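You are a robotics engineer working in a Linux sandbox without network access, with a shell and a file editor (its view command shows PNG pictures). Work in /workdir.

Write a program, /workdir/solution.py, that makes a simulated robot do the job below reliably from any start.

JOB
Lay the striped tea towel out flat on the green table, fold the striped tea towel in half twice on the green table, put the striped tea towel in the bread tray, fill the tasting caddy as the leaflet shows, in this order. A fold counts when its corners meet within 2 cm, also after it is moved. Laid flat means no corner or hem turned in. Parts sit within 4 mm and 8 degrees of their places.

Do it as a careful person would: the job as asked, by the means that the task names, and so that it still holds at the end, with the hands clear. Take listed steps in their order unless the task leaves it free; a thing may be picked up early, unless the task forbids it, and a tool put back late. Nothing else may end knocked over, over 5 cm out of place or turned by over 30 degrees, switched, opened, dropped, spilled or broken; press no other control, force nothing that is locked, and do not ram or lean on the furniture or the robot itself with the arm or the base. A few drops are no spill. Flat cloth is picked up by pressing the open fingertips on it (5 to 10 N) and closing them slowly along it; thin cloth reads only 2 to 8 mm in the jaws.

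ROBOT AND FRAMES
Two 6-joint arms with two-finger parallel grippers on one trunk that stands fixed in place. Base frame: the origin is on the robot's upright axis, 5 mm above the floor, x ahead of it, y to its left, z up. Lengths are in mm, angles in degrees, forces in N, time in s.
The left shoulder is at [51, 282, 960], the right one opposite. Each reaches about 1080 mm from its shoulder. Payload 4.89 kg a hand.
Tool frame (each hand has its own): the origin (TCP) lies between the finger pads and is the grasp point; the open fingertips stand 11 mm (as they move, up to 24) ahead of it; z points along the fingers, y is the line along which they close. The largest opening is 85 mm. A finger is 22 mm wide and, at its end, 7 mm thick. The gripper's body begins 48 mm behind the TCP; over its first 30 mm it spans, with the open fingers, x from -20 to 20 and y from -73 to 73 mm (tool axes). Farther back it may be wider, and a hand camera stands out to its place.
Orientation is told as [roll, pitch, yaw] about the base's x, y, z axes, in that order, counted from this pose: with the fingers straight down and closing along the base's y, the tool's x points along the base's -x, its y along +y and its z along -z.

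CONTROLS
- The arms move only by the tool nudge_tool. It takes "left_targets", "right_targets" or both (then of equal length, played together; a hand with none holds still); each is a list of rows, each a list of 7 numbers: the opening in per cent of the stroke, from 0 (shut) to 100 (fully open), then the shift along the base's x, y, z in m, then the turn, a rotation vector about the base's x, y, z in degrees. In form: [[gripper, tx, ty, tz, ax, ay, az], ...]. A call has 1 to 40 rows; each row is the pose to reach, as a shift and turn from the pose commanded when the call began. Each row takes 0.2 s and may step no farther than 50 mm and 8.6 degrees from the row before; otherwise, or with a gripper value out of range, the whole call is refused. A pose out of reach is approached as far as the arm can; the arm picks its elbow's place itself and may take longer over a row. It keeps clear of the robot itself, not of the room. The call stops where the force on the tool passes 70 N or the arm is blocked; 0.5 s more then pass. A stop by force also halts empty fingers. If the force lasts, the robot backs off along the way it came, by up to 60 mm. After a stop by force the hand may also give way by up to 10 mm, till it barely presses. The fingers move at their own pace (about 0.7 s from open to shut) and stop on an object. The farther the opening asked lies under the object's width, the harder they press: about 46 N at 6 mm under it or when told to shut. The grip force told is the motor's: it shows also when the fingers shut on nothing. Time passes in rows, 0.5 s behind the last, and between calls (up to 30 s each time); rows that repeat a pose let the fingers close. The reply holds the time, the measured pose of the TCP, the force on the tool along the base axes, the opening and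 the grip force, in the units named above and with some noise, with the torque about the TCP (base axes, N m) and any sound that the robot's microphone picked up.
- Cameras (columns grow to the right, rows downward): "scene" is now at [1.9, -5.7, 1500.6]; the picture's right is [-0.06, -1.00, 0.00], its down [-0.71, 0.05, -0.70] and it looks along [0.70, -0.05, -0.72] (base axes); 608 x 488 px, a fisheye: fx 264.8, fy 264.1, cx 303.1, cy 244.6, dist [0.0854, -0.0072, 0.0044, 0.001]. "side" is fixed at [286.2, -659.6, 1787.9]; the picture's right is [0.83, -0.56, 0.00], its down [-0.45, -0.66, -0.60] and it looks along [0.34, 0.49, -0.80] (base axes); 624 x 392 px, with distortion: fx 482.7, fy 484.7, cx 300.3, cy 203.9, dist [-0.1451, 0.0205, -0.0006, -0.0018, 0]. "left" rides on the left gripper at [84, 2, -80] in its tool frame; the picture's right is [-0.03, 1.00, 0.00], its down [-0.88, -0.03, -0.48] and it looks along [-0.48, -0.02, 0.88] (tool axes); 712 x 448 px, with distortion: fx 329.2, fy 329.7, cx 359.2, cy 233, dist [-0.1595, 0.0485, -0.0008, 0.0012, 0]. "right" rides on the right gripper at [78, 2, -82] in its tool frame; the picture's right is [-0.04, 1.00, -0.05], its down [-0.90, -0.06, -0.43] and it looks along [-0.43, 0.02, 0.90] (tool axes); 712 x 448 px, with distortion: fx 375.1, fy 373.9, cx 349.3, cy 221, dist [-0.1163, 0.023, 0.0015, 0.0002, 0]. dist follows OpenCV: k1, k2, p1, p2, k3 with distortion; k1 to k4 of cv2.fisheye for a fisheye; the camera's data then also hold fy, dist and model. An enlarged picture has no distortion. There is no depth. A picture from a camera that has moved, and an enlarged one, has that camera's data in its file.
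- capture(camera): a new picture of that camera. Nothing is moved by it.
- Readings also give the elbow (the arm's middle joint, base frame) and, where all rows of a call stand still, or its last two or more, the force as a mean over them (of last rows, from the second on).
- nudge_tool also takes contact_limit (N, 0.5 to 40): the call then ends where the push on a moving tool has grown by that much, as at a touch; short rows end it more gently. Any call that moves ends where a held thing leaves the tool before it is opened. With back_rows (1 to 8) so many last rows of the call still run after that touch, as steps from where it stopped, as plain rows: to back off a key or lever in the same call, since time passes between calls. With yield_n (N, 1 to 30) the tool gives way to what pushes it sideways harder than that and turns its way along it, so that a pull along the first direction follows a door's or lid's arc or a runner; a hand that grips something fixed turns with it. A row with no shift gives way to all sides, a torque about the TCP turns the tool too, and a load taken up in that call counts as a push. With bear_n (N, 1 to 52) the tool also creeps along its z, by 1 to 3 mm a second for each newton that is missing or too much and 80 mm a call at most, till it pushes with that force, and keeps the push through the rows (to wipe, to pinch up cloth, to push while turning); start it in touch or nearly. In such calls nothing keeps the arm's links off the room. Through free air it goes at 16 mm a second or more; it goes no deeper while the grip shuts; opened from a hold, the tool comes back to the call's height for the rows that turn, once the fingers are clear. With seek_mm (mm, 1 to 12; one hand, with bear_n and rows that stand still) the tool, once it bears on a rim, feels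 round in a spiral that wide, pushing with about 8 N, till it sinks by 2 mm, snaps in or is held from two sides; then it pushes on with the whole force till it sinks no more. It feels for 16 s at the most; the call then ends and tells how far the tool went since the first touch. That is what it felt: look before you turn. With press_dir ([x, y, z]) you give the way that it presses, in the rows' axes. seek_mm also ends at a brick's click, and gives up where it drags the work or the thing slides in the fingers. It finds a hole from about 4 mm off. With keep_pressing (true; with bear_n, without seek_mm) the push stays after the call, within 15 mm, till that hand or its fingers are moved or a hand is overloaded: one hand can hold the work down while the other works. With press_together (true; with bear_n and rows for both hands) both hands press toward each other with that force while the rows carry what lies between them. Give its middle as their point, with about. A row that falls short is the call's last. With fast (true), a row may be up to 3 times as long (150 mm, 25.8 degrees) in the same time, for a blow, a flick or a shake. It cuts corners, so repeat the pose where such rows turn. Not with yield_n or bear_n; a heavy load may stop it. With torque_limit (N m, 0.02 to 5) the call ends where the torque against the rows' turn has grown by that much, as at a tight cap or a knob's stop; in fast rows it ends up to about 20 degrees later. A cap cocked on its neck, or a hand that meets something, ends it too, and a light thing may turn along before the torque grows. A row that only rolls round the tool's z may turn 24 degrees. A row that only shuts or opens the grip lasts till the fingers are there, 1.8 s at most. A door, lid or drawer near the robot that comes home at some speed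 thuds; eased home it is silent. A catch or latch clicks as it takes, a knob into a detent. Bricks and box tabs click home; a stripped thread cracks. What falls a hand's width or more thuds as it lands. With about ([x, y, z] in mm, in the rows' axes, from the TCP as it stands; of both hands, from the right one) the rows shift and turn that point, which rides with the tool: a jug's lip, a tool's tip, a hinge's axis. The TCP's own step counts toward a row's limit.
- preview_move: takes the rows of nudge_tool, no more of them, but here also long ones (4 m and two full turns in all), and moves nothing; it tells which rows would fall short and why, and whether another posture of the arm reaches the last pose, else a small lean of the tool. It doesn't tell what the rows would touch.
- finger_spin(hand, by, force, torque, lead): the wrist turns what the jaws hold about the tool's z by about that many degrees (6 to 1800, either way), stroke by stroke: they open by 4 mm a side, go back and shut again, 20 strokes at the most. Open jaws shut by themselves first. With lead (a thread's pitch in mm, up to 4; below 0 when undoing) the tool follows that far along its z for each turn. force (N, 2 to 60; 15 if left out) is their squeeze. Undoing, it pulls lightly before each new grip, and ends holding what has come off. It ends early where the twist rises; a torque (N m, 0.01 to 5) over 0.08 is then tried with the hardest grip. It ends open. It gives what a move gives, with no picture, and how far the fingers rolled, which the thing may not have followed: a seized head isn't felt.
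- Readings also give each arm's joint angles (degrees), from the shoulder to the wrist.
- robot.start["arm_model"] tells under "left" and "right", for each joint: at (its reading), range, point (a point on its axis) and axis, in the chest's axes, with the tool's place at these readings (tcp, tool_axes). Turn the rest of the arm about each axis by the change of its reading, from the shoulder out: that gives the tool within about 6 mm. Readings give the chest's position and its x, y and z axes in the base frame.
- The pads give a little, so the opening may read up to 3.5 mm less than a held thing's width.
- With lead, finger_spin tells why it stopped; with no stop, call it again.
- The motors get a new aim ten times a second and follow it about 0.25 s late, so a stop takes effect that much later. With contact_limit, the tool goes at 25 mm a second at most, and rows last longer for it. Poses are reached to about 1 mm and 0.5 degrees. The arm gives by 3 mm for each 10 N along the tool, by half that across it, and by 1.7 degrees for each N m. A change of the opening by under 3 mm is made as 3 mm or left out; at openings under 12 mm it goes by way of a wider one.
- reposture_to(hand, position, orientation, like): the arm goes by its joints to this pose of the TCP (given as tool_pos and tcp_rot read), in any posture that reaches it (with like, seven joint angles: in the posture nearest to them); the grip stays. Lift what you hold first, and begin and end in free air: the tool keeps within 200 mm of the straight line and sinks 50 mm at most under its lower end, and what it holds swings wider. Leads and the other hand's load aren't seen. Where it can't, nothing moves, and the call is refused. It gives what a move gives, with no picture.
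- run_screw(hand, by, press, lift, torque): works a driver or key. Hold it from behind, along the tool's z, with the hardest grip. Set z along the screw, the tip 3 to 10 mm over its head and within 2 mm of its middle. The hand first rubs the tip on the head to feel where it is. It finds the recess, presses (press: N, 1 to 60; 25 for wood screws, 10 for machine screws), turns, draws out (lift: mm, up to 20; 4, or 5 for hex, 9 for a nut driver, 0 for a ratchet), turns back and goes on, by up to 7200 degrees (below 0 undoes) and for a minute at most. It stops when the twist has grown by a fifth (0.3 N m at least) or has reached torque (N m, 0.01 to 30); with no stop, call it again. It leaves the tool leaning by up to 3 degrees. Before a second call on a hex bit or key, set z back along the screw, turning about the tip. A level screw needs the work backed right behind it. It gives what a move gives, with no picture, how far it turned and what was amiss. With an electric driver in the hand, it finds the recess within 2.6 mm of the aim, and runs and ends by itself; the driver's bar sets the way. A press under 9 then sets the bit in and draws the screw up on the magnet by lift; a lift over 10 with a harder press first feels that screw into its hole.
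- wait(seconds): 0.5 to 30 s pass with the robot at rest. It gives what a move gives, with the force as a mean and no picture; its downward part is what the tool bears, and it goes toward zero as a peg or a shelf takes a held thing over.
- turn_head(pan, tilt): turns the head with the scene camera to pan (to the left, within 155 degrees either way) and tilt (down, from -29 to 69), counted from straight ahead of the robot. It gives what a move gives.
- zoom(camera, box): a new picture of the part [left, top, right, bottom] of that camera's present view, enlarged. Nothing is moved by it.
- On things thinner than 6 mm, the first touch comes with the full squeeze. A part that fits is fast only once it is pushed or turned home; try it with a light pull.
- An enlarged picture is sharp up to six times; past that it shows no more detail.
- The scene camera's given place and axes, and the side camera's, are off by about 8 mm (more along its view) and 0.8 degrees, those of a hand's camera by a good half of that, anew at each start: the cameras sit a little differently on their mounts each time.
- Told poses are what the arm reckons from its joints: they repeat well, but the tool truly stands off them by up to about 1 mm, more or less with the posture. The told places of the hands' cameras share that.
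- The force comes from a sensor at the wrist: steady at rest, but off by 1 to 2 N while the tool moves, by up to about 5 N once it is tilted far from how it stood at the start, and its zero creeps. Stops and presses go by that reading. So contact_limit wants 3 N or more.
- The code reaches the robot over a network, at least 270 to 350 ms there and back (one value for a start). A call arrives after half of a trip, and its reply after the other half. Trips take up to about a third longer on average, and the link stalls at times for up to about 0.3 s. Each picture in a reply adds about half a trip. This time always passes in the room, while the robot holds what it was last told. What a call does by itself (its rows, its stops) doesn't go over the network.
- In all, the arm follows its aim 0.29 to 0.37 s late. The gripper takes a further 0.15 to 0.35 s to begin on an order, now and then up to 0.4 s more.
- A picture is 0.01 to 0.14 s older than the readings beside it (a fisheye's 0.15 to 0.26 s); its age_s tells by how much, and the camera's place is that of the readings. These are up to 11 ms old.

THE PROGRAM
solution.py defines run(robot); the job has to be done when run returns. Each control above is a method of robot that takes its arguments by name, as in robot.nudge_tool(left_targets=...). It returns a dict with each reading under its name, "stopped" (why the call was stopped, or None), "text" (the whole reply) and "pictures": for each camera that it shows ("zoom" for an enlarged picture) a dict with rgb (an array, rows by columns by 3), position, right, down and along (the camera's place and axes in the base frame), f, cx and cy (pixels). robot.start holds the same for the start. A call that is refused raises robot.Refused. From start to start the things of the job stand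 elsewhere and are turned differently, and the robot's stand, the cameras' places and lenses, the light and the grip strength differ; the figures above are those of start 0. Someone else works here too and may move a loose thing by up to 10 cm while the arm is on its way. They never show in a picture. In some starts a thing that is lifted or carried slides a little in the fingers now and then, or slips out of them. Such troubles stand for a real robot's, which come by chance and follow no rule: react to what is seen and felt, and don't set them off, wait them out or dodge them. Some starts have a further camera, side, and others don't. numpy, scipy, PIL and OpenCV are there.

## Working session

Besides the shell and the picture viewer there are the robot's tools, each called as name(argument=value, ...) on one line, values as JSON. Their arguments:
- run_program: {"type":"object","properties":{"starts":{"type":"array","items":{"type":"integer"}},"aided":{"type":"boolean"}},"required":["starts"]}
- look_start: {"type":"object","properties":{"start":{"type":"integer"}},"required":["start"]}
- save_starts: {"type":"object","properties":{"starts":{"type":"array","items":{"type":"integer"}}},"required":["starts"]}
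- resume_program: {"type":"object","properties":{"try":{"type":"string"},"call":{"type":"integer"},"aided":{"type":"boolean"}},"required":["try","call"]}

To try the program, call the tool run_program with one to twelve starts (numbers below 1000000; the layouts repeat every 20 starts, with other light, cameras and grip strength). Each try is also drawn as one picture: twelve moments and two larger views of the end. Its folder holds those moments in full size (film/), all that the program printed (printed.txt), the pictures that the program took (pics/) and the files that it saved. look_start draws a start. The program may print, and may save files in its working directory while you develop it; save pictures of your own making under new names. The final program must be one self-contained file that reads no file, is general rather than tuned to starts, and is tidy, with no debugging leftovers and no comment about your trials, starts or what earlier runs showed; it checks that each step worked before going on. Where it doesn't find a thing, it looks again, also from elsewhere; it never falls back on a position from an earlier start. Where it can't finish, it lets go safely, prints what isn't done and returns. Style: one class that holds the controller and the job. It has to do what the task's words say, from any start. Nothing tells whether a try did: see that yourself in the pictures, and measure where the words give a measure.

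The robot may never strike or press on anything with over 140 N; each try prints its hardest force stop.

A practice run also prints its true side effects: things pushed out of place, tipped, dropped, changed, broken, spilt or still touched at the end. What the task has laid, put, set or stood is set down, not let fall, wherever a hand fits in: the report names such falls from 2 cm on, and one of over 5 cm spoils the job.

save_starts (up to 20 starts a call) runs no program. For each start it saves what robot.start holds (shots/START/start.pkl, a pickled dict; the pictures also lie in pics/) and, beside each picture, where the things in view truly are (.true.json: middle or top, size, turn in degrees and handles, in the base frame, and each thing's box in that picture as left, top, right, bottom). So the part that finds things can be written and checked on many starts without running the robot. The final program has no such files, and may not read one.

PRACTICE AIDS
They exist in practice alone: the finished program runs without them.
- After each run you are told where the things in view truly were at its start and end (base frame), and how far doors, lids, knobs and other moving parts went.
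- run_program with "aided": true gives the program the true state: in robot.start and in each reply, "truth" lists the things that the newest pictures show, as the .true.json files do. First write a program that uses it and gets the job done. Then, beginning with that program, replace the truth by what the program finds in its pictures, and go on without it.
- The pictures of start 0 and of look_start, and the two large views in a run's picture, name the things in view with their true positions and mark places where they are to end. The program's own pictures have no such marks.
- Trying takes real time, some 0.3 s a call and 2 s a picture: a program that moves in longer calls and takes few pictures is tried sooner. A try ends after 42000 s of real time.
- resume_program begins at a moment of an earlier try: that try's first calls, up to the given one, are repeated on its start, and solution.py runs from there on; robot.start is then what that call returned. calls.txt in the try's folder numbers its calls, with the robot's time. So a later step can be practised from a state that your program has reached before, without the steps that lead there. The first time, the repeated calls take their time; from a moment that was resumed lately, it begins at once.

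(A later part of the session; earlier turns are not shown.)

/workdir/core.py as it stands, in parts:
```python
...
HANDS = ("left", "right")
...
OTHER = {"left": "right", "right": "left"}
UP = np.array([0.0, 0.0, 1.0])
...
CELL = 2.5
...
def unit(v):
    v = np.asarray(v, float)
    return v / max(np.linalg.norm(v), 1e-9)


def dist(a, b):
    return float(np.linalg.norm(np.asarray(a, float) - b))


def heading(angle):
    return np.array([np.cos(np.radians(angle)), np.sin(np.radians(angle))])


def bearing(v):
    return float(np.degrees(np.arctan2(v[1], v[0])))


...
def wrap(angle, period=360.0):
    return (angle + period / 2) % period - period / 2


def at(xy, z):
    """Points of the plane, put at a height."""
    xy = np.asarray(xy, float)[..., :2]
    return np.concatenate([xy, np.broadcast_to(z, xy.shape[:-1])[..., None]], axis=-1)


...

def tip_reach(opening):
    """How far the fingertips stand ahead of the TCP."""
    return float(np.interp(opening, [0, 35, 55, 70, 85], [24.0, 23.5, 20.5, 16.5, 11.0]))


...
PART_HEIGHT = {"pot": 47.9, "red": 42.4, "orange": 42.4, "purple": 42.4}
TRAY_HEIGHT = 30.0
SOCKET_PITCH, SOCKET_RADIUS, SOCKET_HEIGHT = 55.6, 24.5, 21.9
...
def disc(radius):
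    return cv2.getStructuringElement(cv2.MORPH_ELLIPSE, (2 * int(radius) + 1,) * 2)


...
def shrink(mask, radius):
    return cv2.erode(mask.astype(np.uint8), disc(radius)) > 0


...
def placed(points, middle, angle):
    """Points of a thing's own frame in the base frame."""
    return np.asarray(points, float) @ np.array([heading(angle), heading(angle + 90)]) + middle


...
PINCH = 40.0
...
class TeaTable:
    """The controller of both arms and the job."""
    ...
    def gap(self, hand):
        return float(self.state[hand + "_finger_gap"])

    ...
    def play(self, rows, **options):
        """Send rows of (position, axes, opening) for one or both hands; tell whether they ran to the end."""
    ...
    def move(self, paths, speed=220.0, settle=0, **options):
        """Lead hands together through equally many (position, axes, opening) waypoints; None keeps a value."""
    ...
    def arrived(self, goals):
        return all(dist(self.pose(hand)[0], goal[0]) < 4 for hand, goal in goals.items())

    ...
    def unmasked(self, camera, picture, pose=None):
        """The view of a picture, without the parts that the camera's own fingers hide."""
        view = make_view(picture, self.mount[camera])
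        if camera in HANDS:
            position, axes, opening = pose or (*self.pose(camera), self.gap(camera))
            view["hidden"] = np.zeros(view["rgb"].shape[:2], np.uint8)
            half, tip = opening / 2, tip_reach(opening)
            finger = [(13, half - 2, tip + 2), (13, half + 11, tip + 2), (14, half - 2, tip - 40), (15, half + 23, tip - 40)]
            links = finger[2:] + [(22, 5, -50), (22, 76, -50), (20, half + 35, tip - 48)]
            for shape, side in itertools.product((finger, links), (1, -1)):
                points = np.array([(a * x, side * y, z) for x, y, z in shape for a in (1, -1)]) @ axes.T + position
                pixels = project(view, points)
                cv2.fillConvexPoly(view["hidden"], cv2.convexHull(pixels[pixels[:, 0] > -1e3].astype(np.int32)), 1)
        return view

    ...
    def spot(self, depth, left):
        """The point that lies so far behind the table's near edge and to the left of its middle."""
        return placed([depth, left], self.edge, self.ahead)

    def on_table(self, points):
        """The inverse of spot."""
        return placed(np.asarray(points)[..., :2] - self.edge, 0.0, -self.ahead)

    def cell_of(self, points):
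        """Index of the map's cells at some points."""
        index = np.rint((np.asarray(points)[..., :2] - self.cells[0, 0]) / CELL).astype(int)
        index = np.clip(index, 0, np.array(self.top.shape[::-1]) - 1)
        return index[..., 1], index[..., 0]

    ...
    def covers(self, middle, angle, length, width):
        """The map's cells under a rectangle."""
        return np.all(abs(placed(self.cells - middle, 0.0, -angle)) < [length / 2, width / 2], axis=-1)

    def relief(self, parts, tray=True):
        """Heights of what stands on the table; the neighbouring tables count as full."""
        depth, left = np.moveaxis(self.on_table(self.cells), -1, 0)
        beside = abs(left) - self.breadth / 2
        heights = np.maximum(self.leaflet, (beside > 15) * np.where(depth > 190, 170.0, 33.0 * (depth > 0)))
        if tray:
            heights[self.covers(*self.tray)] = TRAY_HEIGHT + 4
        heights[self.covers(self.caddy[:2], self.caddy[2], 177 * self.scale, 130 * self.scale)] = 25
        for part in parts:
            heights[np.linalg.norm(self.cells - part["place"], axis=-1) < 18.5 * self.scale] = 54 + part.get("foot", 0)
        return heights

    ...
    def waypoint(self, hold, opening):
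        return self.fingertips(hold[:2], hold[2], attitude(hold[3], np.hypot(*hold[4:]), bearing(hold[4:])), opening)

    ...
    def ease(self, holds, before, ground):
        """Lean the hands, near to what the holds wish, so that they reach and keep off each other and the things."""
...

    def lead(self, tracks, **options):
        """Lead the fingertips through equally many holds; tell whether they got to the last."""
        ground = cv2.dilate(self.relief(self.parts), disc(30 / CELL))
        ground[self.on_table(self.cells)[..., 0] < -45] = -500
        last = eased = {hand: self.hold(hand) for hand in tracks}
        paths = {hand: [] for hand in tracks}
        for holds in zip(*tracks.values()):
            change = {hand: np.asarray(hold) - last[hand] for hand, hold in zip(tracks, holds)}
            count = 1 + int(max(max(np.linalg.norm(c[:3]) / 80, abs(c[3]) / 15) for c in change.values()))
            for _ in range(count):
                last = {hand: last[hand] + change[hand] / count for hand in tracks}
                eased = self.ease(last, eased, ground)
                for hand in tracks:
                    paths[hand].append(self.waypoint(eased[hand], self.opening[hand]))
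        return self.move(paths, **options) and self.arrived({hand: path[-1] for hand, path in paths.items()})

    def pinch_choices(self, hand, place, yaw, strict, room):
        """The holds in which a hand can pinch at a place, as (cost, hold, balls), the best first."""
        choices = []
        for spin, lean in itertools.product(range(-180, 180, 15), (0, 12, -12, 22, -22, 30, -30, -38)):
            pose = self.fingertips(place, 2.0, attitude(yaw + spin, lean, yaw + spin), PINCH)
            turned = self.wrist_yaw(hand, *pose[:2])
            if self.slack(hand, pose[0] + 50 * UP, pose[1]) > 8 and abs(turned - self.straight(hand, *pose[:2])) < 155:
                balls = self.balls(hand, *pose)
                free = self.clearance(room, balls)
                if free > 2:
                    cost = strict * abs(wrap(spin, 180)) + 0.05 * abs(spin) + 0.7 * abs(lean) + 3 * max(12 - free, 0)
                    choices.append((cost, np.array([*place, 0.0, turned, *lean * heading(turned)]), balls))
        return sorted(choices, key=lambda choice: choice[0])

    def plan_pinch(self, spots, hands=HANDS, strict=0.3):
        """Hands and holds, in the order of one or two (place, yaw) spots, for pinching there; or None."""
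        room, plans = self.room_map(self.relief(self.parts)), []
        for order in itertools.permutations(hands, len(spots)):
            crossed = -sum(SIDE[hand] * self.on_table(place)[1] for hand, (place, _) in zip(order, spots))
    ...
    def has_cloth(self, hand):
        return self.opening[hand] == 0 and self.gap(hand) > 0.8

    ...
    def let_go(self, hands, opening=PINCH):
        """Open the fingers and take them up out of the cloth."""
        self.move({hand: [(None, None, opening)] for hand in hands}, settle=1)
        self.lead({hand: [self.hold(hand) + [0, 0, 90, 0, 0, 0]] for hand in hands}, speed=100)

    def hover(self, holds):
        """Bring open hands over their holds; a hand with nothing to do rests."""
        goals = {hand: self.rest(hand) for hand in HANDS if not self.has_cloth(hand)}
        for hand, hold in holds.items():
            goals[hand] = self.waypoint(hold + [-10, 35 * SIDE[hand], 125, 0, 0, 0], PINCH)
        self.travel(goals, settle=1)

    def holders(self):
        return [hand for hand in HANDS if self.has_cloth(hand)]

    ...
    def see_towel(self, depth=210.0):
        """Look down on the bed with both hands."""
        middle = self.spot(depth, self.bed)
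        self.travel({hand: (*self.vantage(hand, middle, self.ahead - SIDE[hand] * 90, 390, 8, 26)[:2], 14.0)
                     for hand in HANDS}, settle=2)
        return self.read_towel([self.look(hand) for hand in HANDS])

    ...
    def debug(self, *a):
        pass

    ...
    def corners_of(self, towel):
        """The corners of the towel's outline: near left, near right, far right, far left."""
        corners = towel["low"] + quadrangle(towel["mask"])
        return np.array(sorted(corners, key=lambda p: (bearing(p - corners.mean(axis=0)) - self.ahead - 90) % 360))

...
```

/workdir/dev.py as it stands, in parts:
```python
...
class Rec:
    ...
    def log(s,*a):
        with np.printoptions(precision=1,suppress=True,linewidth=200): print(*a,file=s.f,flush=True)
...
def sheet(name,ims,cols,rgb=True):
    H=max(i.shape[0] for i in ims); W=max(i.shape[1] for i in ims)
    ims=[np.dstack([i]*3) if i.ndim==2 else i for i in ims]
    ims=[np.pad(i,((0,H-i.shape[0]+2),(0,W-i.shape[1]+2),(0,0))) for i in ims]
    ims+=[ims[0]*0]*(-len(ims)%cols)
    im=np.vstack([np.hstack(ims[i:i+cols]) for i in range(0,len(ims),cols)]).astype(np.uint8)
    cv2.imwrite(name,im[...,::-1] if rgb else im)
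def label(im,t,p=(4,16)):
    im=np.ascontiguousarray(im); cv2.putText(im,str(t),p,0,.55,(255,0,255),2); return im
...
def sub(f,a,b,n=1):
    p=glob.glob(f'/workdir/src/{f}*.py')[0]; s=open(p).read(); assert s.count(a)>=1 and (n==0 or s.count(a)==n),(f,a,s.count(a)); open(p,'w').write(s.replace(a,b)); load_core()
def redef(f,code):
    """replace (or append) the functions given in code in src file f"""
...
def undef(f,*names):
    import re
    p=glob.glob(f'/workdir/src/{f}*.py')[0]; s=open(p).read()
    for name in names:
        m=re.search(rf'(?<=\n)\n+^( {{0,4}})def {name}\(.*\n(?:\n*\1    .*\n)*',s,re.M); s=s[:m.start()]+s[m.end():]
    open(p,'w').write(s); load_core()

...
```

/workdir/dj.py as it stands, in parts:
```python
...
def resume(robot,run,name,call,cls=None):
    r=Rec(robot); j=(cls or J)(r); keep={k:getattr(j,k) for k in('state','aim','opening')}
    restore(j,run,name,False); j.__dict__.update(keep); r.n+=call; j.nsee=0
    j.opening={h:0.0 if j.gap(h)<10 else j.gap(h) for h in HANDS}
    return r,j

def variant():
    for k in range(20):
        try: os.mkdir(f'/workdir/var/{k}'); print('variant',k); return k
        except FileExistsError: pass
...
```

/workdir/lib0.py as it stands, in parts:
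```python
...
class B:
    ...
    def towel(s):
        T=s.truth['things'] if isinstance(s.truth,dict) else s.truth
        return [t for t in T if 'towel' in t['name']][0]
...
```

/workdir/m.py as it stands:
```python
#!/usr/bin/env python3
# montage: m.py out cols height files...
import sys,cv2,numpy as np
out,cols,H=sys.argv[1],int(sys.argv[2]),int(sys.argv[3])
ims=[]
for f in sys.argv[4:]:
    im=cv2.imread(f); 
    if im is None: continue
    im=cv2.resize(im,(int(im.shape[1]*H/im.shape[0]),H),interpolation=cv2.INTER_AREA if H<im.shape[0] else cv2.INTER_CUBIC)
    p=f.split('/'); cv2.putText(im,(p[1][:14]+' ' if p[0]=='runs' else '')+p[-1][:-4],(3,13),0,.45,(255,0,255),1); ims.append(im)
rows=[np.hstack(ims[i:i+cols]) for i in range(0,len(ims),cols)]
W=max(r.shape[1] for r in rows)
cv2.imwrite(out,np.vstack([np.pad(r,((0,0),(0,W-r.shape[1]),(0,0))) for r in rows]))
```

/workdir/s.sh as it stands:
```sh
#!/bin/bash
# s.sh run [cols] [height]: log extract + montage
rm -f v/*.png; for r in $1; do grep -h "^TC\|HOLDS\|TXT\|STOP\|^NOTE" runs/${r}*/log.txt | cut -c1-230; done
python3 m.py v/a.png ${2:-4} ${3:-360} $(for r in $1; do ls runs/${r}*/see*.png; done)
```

View /workdir/v/a.png

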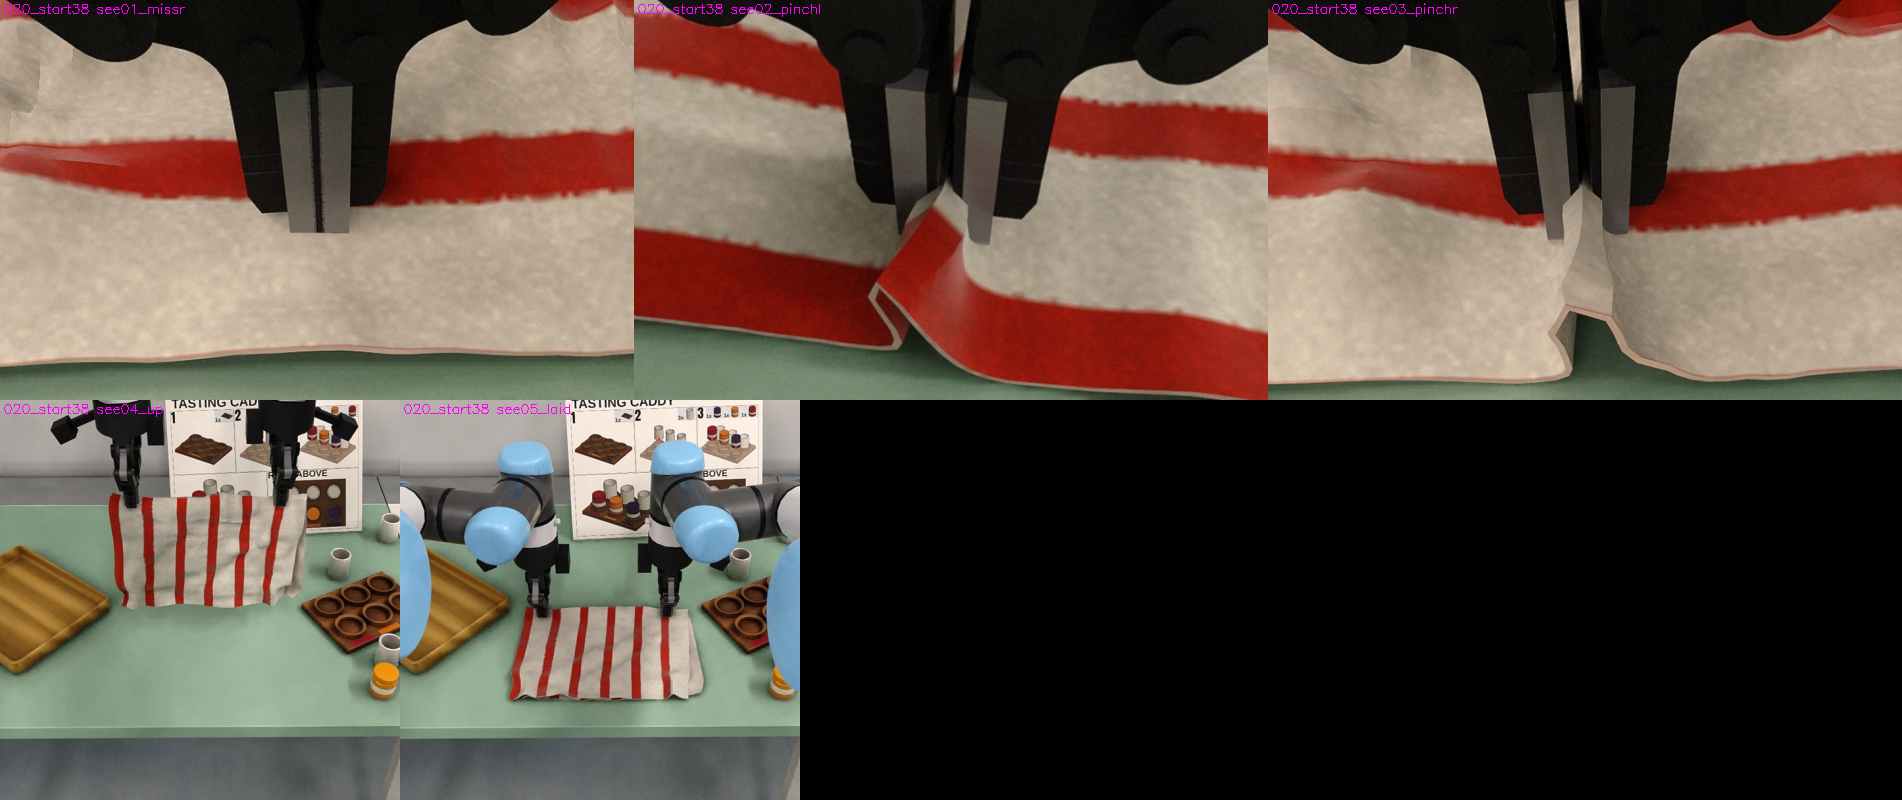

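```bash
cd /workdir && ls shots | tr '\n' ' '; cat > t13.py <<'E'
import json,glob,numpy as np,cv2,os
from core import *
from dev import sheet,label
ims=[]
for s in sorted(map(int,os.listdir('shots')))[:20]:
    T={}
    for f in glob.glob(f'shots/{s}/pics/*.true.json'):
        d=json.load(open(f))
        for t in (d if isinstance(d,list) else d.get('things',[])): T[t['name']+str('top' in t)+str(t.get('centre'))]=t
    tb=[t for t in T.values() if t['name']=='green table'][0]; ah=tb['yaw']+90; e=np.array(tb['top'][:2])-295*heading(ah)
    on=lambda p: placed(np.array(p)[...,:2]-e,0.,-ah)
    im=np.full((240,360,3),255,np.uint8); px=lambda p:(np.array([180,235])-on(p)[...,::-1]*0.38).astype(np.int32)
    R={}
    for t in T.values():
        if 'centre' in t and 'size' in t:
            q=placed(np.array([(1,1),(1,-1),(-1,-1),(-1,1)])*np.array(t['size'][:2])/2,np.array(t['centre'][:2]),t['yaw']); R[t['name']]=on(q)
            cv2.polylines(im,[px(q)],True,(200,0,0) if 'jar' in t['name'] else (0,0,200) if 'pot' in t['name'] else (0,0,0))
        elif 'corners' in t: cv2.polylines(im,[px(t['corners'])],True,(255,0,255))
    cv2.rectangle(im,(11,11),(349,235),(0,160,0))
    lane=R['bread tray'][:,1].min()-R['tasting caddy'][:,1].max() if 'tasting caddy' in R and 'bread tray' in R else 0
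    ims.append(label(im,f'{s} lane {lane:.0f} y{e[1]:.0f}'))
sheet('v/a.png',ims,5)
E
python3 t13.py
```

```text
0 1 10 11 12 13 14 15 16 17 18 19 2 3 4 5 6 7 8 9 Traceback (most recent call last):
  File "/workdir/t13.py", line 10, in <module>
    tb=[t for t in T.values() if t['name']=='green table'][0]; ah=tb['yaw']+90; e=np.array(tb['top'][:2])-295*heading(ah)
       ~~~~~~~~~~~~~~~~~~~~~~~~~~~~~~~~~~~~~~~~~~~~~~~~~~~^^^
IndexError: list index out of range
```

View /workdir/v/a.png

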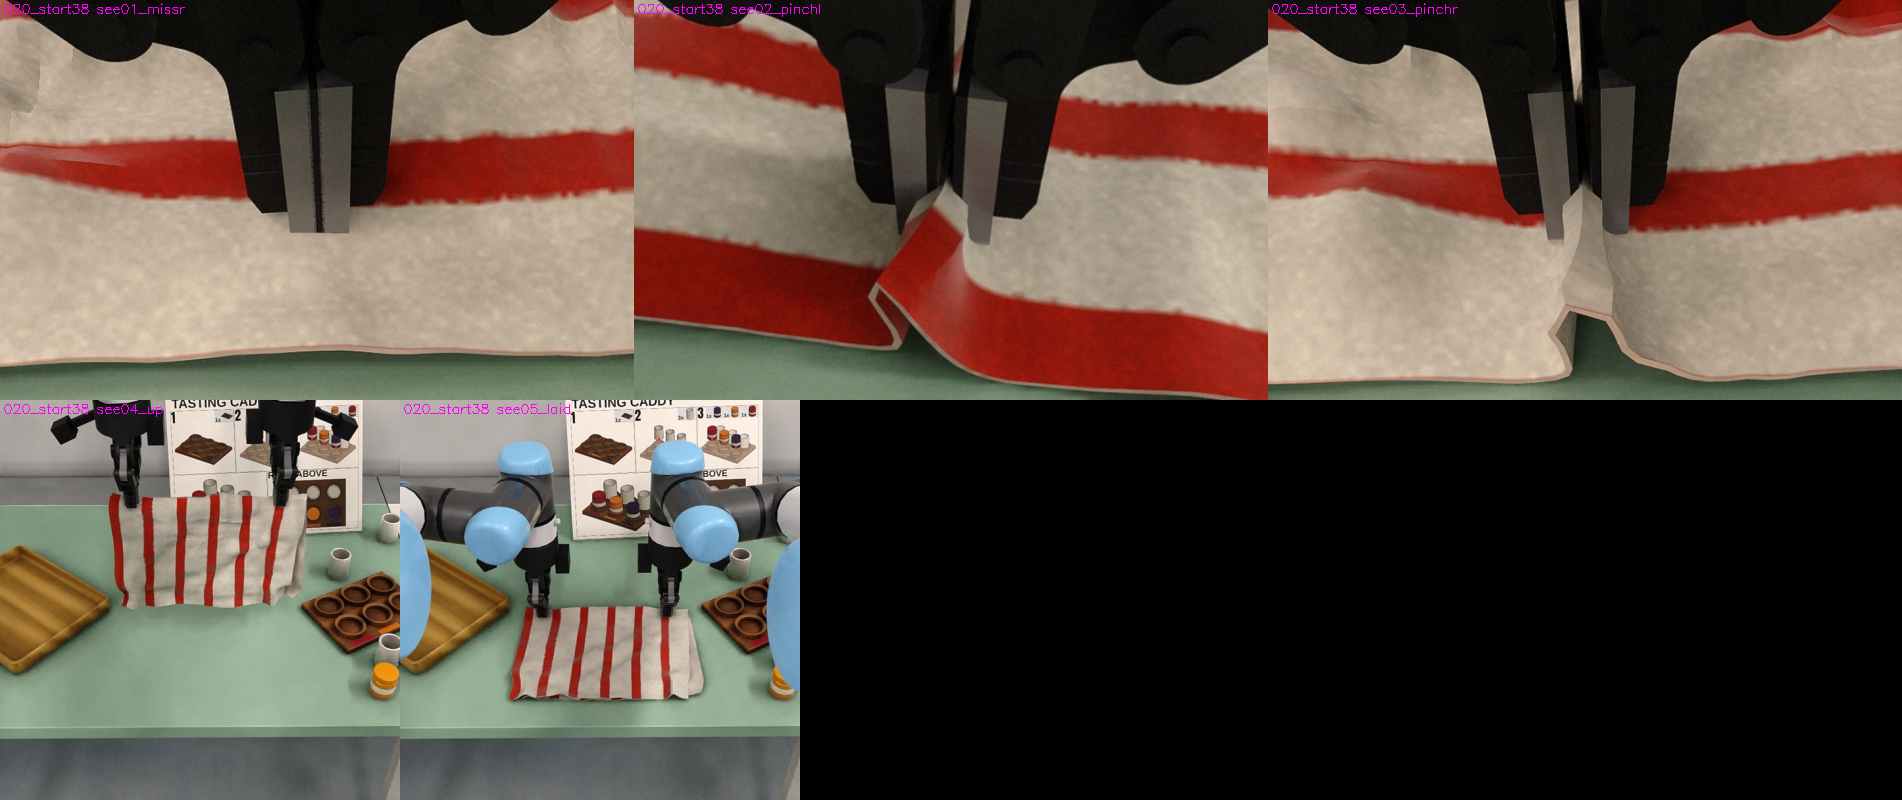

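```bash
cd /workdir && sed -i "s/tb=\[t for t in T.values() if t\['name'\]=='green table'\]\[0\]/tb=([t for t in T.values() if t['name']=='green table']+[{'yaw':-90,'top':[875,40]}])[0]/" t13.py && python3 t13.py && echo ok
```

```text
ok
```

View /workdir/v/a.png

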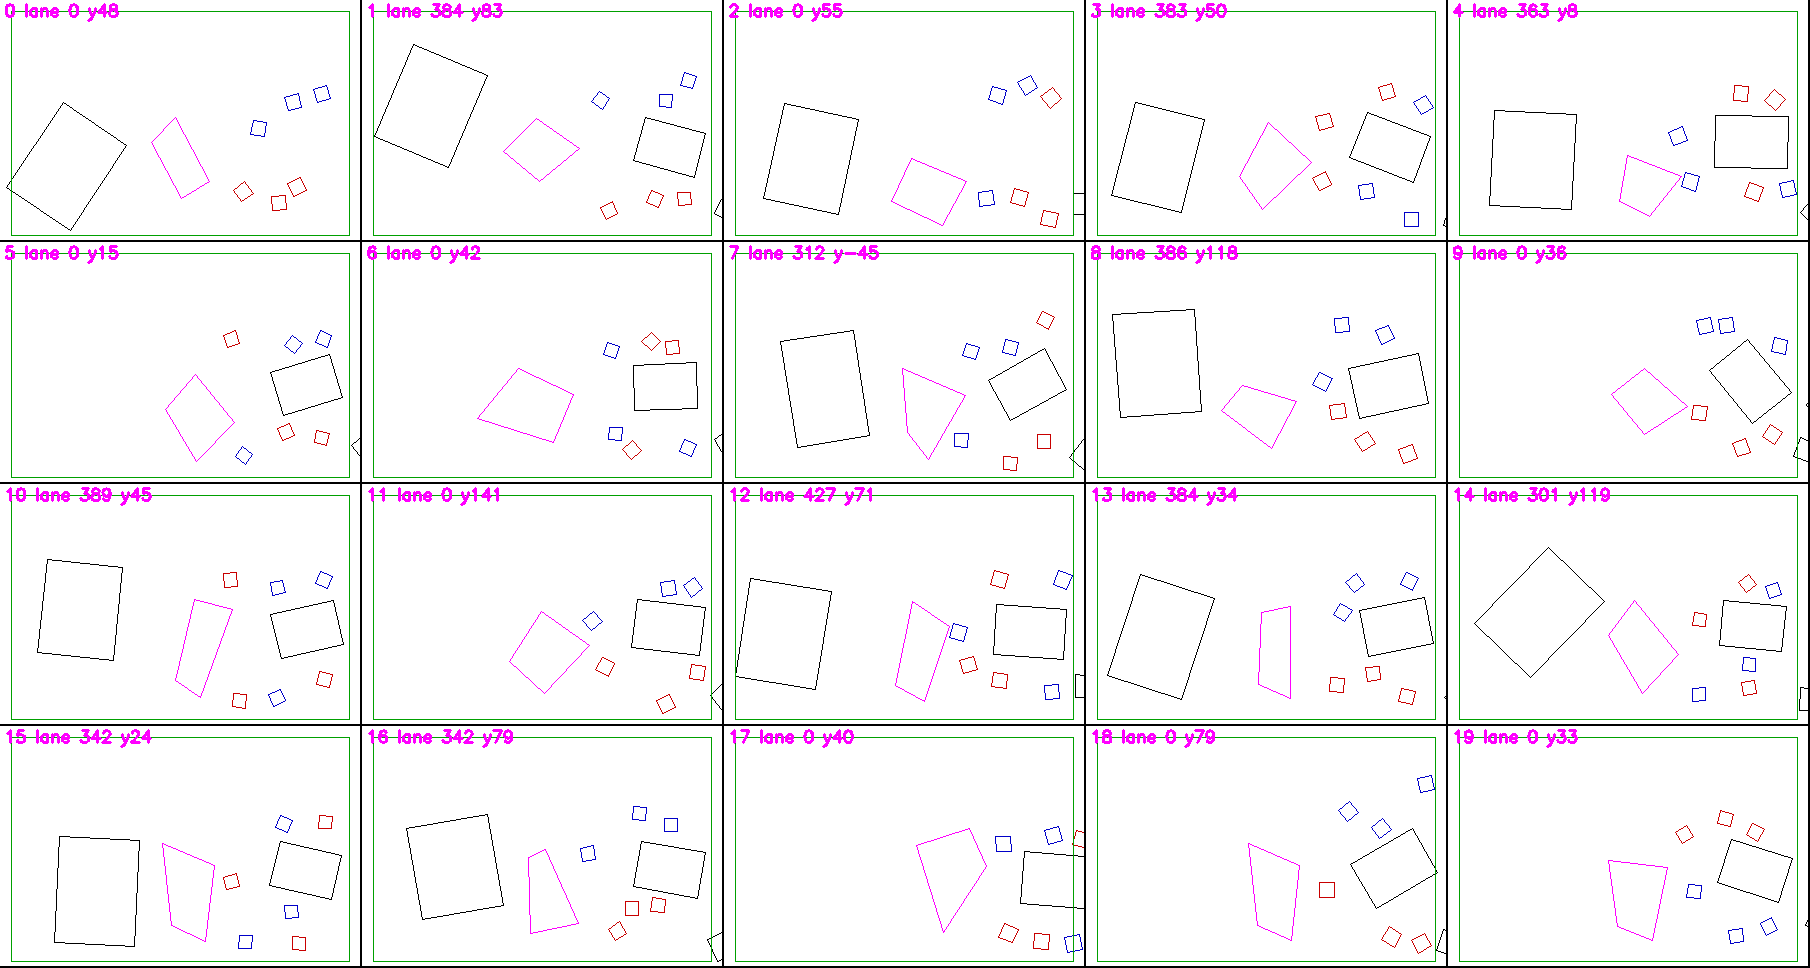

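```bash
cd /workdir && cat > e.py <<'E'
from dev import *
sub('n_','''            heights[self.covers(*self.tray)] = TRAY_HEIGHT + 4
''','''            heights[self.covers(*self.tray)] = TRAY_HEIGHT + 4
            heights[shrink(self.covers(*self.tray), 13 / CELL)] = TRAY_FLOOR
''')
sub('c_','TRAY_HEIGHT = 30.0','TRAY_HEIGHT, TRAY_FLOOR = 30.0, 5.0')
sub('m_','finger = [(13, half - 2, tip + 2), (13, half + 11, tip + 2), (14, half - 2, tip - 40), (15, half + 23, tip - 40)]',
 'finger = [(14, half - 3, tip + 3), (14, half + 12, tip + 3), (15, half - 3, tip - 40), (16, half + 24, tip - 40)]')
redef('q_','''
    def lead(self, tracks, **options):
        """Lead the fingertips through equally many holds, over what is in their way; tell whether they got there."""
        ground = cv2.dilate(self.relief(self.parts), disc(30 / CELL))
        ground[self.on_table(self.cells)[..., 0] < -45] = -500
        lowest = 1.25 * cv2.dilate(self.relief(self.parts), disc(18 / CELL))
        last = eased = {hand: self.hold(hand) for hand in tracks}
        paths = {hand: [] for hand in tracks}
        for holds in zip(*tracks.values()):
            change = {hand: np.asarray(hold) - last[hand] for hand, hold in zip(tracks, holds)}
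            count = 1 + int(max(max(np.linalg.norm(c[:3]) / 80, abs(c[3]) / 15) for c in change.values()))
            for left in range(count, 0, -1):
                raised = {}
                for hand in tracks:
                    step = change[hand] / count
                    last = {**last, hand: last[hand] + step}
                    near = last[hand][:2] + np.linspace(-1, left > 1, 17)[:, None] * step[:2]
                    raised[hand] = np.r_[last[hand][:2], max(last[hand][2], *lowest[self.cell_of(near)]), last[hand][3:]]
                eased = self.ease(raised, eased, ground)
                for hand in tracks:
                    paths[hand].append(self.waypoint(eased[hand], self.opening[hand]))
        return self.move(paths, **options) and self.arrived({hand: path[-1] for hand, path in paths.items()})
    def pinch(self, holds, opening=PINCH):
        """From above, press the open fingertips on the cloth and close them slowly; tell whether all have hold of it."""
        paths = {hand: [self.waypoint(raised(hold, height), opening) for height in (50, 13)]
                 for hand, hold in holds.items()}
        self.move(paths, speed=120)
        if not self.arrived({hand: path[-1] for hand, path in paths.items()}):
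            return False
        openings = [opening] * 7 + [*np.arange(opening, 14, -7.5), 0.0, 0.0]
        self.play({hand: [(*self.aim[hand], width) for width in openings] for hand in holds},
                  bear_n=10, press_dir=[0, 0, -1])
        return all(self.has_cloth(hand) for hand in holds)
''')
sub('q_','raised = {}','clear = {}'); sub('q_','raised[hand] =','clear[hand] ='); sub('q_','self.ease(raised,','self.ease(clear,')
sub('a_','''def tip_reach(''','''def raised(hold, height):
    """A hold (see TeaTable.hold) that is so much higher."""
    return hold + height * np.eye(6)[2]


def tip_reach(''')
redef('d_','''def mirror_line(corners):
    """Middle and direction of the crease that best brings corners 0 and 1 onto corners 3 and 2."""
    crease = corners[0] + corners[3] - corners[1] - corners[2]
    way = corners[2] + corners[3] - corners[0] - corners[1]
    skew = wrap(bearing(way) + 90 - bearing(crease), 180)
    return corners.mean(axis=0), heading(bearing(crease) + skew * (way @ way) / (way @ way + crease @ crease))
def hem_point(towel, inside, direction):
    """Where a straight way from a point inside leaves the cloth."""
    way = inside + np.arange(300.0)[:, None] * direction
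    cloth = cv2.remap(towel["mask"].astype(np.uint8), np.float32([way - towel["low"]]), None, cv2.INTER_NEAREST)[0]
    return way[cloth.argmin()]
''')
undef('s_','fold')
redef('s_','''
    def pinch_surely(self, spots, opening, thickness):
        """Pinch two (place, yaw) spots, again where the jaws hold less than a thickness; tell the holds, or None."""
        holds = self.plan_pinch(spots, strict=3)
        if not holds:
            return None
        self.hover(holds)
        lacking = holds
        for _ in range(3):
            self.pinch(lacking, opening)
            lacking = {hand: holds[hand] for hand in holds if not self.has_cloth(hand) or self.gap(hand) < thickness}
            if not lacking:
                break
        return holds if len(self.holders()) == 2 else None
    def carry_line(self, holds, *stages, **options):
        """Lead two hands as one through stages of (middle, height, turn from the holds); tell whether both hold on."""
        middle = np.mean([hold[:2] for hold in holds.values()], axis=0)
        self.lead({hand: [np.array([*placed(hold[:2] - middle, place, spin), height, hold[3] + spin, 0, 0])
                          for place, height, spin in stages] for hand, hold in holds.items()}, **options)
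        return len(self.holders()) == len(holds)
    def halve(self, towel, corners, layers, depth):
        """Lift the towel by its middle line, so that the halves hang together, and draw them onto the table."""
        middle, crease = mirror_line(corners)
        holds = self.pinch_surely([(hem_point(towel, middle, way) - 22 * way, bearing(-way)) for way in (crease, -crease)],
                                  *((PINCH, 1.0) if layers == 1 else (60.0, 3.0)))
        if not holds:
            return False
        left, right = holds["left"][:2], holds["right"][:2]
        middle, spin = (left + right) / 2, wrap(self.ahead + 90 - bearing(left - right))
        high, before = dist(corners[0], corners[3]) / 2 + 50, self.spot(-45, self.bed)
        stages = [(middle + share * (before - middle), high, share * spin) for share in np.linspace(0, 1, 5)]
        if not (self.carry_line(holds, stages[0], speed=80, settle=1) and self.debug("up") is None
                and self.carry_line(holds, *stages[1:], (before, 70, spin), speed=110, settle=2)):
            return False
        laid = self.carry_line(holds, *[(self.spot(far, self.bed), height, spin)
                                        for far, height in ((40, 45), (depth - 30, 25), (depth, 6))], speed=90, settle=1)
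        self.let_go(HANDS, 26.0)
        return laid
''')
E
python3 e.py && cat >> exp.py <<'E'
def poise(j,places,z=12):
    """shut fingers over places"""
    j.move({h:[(None,None,0.0)] for h in places})
    H={h:np.array([*p,z,j.hold(h)[3],0,0]) for h,p in places.items()}
    j.lead({h:[raised(j.hold(h),max(0,60-j.hold(h)[2])),raised(H[h],50),H[h]] for h in H},speed=180)
def rub(j,shifts,N=5,n=4,**o):
    j.play({h:[(j.aim[h][0]+at(v,0)*s,j.aim[h][1],0.0) for s in [0]*6+list(np.linspace(0,1,n+1))+[1]] for h,v in shifts.items()},bear_n=N,press_dir=[0,0,-1],**o)
def lift(j,hands=HANDS): j.move({h:[(j.aim[h][0]+50*UP,None,None)] for h in hands},speed=120)
def measure(j,depth=210):
    t=j.see_towel(depth); Q=j.corners_of(t); cr=Q[0]+Q[3]-Q[1]-Q[2]; w=Q[2]+Q[3]-Q[0]-Q[1]
    j.robot.log('NOTE quad',j.on_table(Q).round().tolist(),'L,W',round(np.hypot(*w)/2),round(np.hypot(*cr)/2),'shear',round(wrap(bearing(w)+90-bearing(cr),180),1))
    return t,Q
E
cat > solution.py <<'E'
import sys
sys.path.insert(0,'/workdir')
from exp import *
def run(robot):
    r,j=resume(robot,'019_start38','see02',150); v=variant()
    t,Q=measure(j); m=Q.mean(0)
    if v==0:
        u=unit(Q[3]-Q[1]); poise(j,{'left':Q[3]-70*u,'right':Q[1]+60*u}); rub(j,{'left':6*u,'right':-6*u}); lift(j); t,Q=measure(j)
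        for k,h in ((3,'left'),(2,'right')):
            u=unit(Q[k]-m); poise(j,{h:Q[k]-70*u,OTHER[h]:m-30*u}); rub(j,{OTHER[h]:0*u},6,1,keep_pressing=True)
            H=j.hold(h); j.lead({h:[H+[0,0,2.5-H[2],0,0,0],H+[*85*u,2.5-H[2],0,0,0]]},speed=50); lift(j)
    else:
        for k,h in ((2,'right'),(3,'left'),(1,'right')):
            u=unit(Q[k]-m); poise(j,{h:Q[k]-0*u,OTHER[h]:m-30*u},40); H=j.hold(h)
            j.lead({h:[H+[*-70*u,0,0,0,0],H+[*-70*u,-28,0,0,0]],OTHER[h]:[raised(j.hold(OTHER[h]),z) for z in (0,-28)]})
            rub(j,{OTHER[h]:0*u},10,1,keep_pressing=True)
            rub(j,{h:80*u},2,8); lift(j)
    t,Q=measure(j); j.halve(t,Q,1,240); t,Q=measure(j,150); j.halve(t,np.roll(Q,1,0),2,190); t,Q=measure(j,130)
E
rm -rf var/*
```

```text
(no output)
```

resume_program(try="019_start38", call=150, aided=true)

```text
start 38: the program ran to its end; ended at 585 s after 49 calls; force stops 0; side effects: none; picture: runs/024_start38/film.png
truly, at the start (base frame, mm): striped tea towel middle [777.0, 68.0, 767.0], its own corners [[897.0, 78.0, 748.0], [808.0, 113.0, 748.0], [634.0, 13.0, 748.0], [756.0, 102.0, 796.0]], 20% lying open; green table top [875.0, 84.0, 747.0], turned -89.0 degrees; bread tray top [832.0, 305.0, 752.0], turned -40.0 degrees; strawberry jam jar middle [769.0, -78.0, 770.0], turned -179.0 degrees; spoon pot middle [978.0, -132.0, 773.0], turned -140.0 degrees; marmalade jar middle [649.0, -251.0, 770.0], turned 150.0 degrees; spoon pot middle [934.0, -218.0, 773.0], turned -142.0 degrees; blueberry jam jar middle [634.0, -329.0, 770.0], turned -149.0 degrees; spoon pot middle [1053.0, -334.0, 773.0], turned -164.0 degrees; plain mini bagel middle [635.0, -407.0, 758.0], turned -106.0 degrees
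truly, at the end (base frame, mm): striped tea towel middle [714.0, 30.0, 754.0], its own corners [[641.0, -73.0, 755.0], [673.0, -74.0, 751.0], [655.0, -62.0, 748.0], [639.0, -55.0, 748.0]], 25% lying open; green table top [875.0, 84.0, 747.0], turned -89.0 degrees; bread tray top [828.0, 362.0, 752.0], turned -38.0 degrees; strawberry jam jar middle [704.0, -327.0, 770.0], turned 164.0 degrees; spoon pot middle [707.0, -268.0, 773.0], turned 175.0 degrees; marmalade jar middle [649.0, -251.0, 770.0], turned 150.0 degrees; spoon pot middle [934.0, -218.0, 773.0], turned -142.0 degrees; blueberry jam jar middle [634.0, -329.0, 770.0], turned -149.0 degrees; spoon pot middle [1053.0, -334.0, 773.0], turned -164.0 degrees; tasting caddy middle [829.0, -254.0, 759.0], turned -59.0 degrees; bread tray middle [828.0, 362.0, 762.0], turned -38.0 degrees; plain mini bagel middle [635.0, -407.0, 758.0], turned -106.0 degrees
variant 0
```

resume_program(try="019_start38", call=150, aided=true)

```text
start 38: the program ran to its end; ended at 616 s after 50 calls; force stops 0; side effects: none; picture: runs/025_start38/film.png
truly, at the start (base frame, mm): striped tea towel middle [777.0, 68.0, 767.0], its own corners [[897.0, 78.0, 748.0], [808.0, 113.0, 748.0], [634.0, 13.0, 748.0], [756.0, 102.0, 796.0]], 20% lying open; green table top [875.0, 84.0, 747.0], turned -89.0 degrees; bread tray top [832.0, 305.0, 752.0], turned -40.0 degrees; strawberry jam jar middle [769.0, -78.0, 770.0], turned -179.0 degrees; spoon pot middle [978.0, -132.0, 773.0], turned -140.0 degrees; marmalade jar middle [649.0, -251.0, 770.0], turned 150.0 degrees; spoon pot middle [934.0, -218.0, 773.0], turned -142.0 degrees; blueberry jam jar middle [634.0, -329.0, 770.0], turned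 -149.0 degrees; spoon pot middle [1053.0, -334.0, 773.0], turned -164.0 degrees; plain mini bagel middle [635.0, -407.0, 758.0], turned -106.0 degrees
truly, at the end (base frame, mm): striped tea towel middle [703.0, 35.0, 754.0], its own corners [[715.0, -160.0, 752.0], [638.0, -170.0, 762.0], [603.0, 225.0, 757.0], [726.0, 229.0, 758.0]], 57% lying open; green table top [875.0, 84.0, 747.0], turned -89.0 degrees; bread tray top [828.0, 362.0, 752.0], turned -38.0 degrees; strawberry jam jar middle [704.0, -327.0, 770.0], turned 164.0 degrees; spoon pot middle [707.0, -268.0, 773.0], turned 175.0 degrees; marmalade jar middle [649.0, -251.0, 770.0], turned 150.0 degrees; spoon pot middle [934.0, -218.0, 773.0], turned -142.0 degrees; blueberry jam jar middle [634.0, -329.0, 770.0], turned -149.0 degrees; spoon pot middle [1053.0, -334.0, 773.0], turned -164.0 degrees; tasting caddy middle [829.0, -254.0, 759.0], turned -59.0 degrees; bread tray middle [828.0, 362.0, 762.0], turned -38.0 degrees; plain mini bagel middle [635.0, -407.0, 758.0], turned -106.0 degrees
variant 1
```

```bash
cd /workdir; ./s.sh "024 025" 4 380; grep -h "bear_n': 10, 'press_dir': \[0, 0, -1\]}" runs/02[45]*/log.txt | cut -c1-220
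```

```text
TC top [[22, 82, 1], [24, -184, 1], [418, -196, 1], [408, 66, 15]] [0.92, 763.0]
NOTE quad [[19.0, 88.0], [21.0, -194.0], [428.0, -216.0], [415.0, 84.0]] L,W 401 291 shear -3.3
TC top [[22, 83, 1], [19, -189, 1], [418, -196, 1], [412, 68, 15]] [0.93, 762.0]
NOTE quad [[20.0, 90.0], [17.0, -192.0], [427.0, -215.0], [419.0, 85.0]] L,W 404 291 shear -2.4
TC top [[22, 83, 1], [19, -189, 1], [422, -197, 1], [419, 72, 12]] [0.93, 762.0]
NOTE quad [[20.0, 90.0], [18.0, -193.0], [428.0, -215.0], [420.0, 85.0]] L,W 405 292 shear -2.5
TC up [[221, 91, 56], [224, -184, 57], [217, -197, 58], [245, 67, 58]]
TC top [[52, 97, 5], [50, -181, 3], [57, -195, 4], [57, 87, 1]] [0.49, 764.0]
NOTE quad [[48.0, 99.0], [50.0, -202.0], [254.0, -199.0], [251.0, 95.0]] L,W 204 297 shear -0.5
TC up [[53, -57, 75], [59, -59, 88], [64, -66, 72], [76, -64, 65]]
TC top [[64, -152, 8], [96, -154, 4], [78, -142, 1], [62, -134, 1]] [0.25, 780.0]
NOTE quad [[64.0, 53.0], [53.0, -152.0], [208.0, -155.0], [212.0, 48.0]] L,W 152 204 shear 0.5
TC top [[22, 82, 1], [24, -184, 1], [418, -196, 1], [408, 66, 15]] [0.92, 763.0]
NOTE quad [[19.0, 88.0], [21.0, -194.0], [428.0, -216.0], [415.0, 84.0]] L,W 401 291 shear -3.3
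TC top [[-14, 33, -4], [-14, -231, -34], [350, -234, 1], [377, 34, 12]] [0.87, 762.0]
NOTE quad [[1.0, 84.0], [1.0, -208.0], [377.0, -222.0], [400.0, 104.0]] L,W 388 310 shear 2.5
TC top [[-7, -13, 0], [54, -287, 1], [259, -280, 32], [368, -47, 12]] [0.71, 795.0]
NOTE quad [[-3.0, 43.0], [9.0, -287.0], [308.0, -213.0], [418.0, 88.0]] L,W 365 320 shear 18.2
TC up [[-14, -80, 160], [-13, -86, 74], [348, -57, 38], [377, -72, 189]]
TC top [[136, -241, 5], [59, -249, 15], [32, 146, 10], [155, 148, 11]] [0.57, 779.0]
NOTE quad [[1.0, 135.0], [31.0, -245.0], [209.0, -231.0], [197.0, 142.0]] L,W 187 377 shear 0.0
#178 nudge_tool t=508.3 real=129 L[13] [796.6, 149.3, 772.9] [0, 0, -90] F[-1.1, 0.5, 9.8] g1.9 R[13] [797.2, -100.9, 772.9] [0, 0, 90] F[0.4, 0.4, 9.5] g1.9 {'bear_n': 10, 'press_dir': [0, 0, -1]}
#190 nudge_tool t=556.5 real=288 L[16] [807.4, 31.0, 773.5] [0, 0, 2] F[-1.9, 1.2, 9.1] g4.1 R[16] [640.7, 27.9, 775.6] [0, -12, 1] F[1.1, -0.7, 9.8] g3.1 {'bear_n': 10, 'press_dir': [0, 0, -1]}
#179 nudge_tool t=517.3 real=174 L[13] [768.1, 158.4, 771.1] [0, 0, -90] F[-4.2, 1.1, 9.8] g0.0 R[13] [771.4, -110.0, 772.8] [0, 0, 91] F[-2.0, 0.9, 11.5] g2.9 {'bear_n': 10, 'press_dir': [0, 0, -1]}
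#181 nudge_tool t=523.7 real=202 L[13] [768.8, 158.7, 771.0] [0, 0, -90] F[-1.4, 1.2, 8.8] g0.0 {'bear_n': 10, 'press_dir': [0, 0, -1]}
#188 nudge_tool t=561.2 real=297 L[16] [907.0, -4.8, 774.6] [0, -12, 2] F[-1.6, -0.4, 10.5] g2.4 R[16] [599.3, -16.8, 772.7] [0, 0, 3] F[-0.3, 0.5, 9.9] g2.4 {'bear_n': 10, 'press_dir': [0, 0, -1]}
#191 nudge_tool t=586.1 real=387 L[16] [906.1, -4.3, 774.7] [0, -12, 3] F[1.1, -0.7, 9.2] g2.4 R[16] [599.0, -18.2, 772.8] [0, 0, 3] F[-0.3, -1.0, 10.1] g2.4 {'bear_n': 10, 'press_dir': [0, 0, -1]}
```

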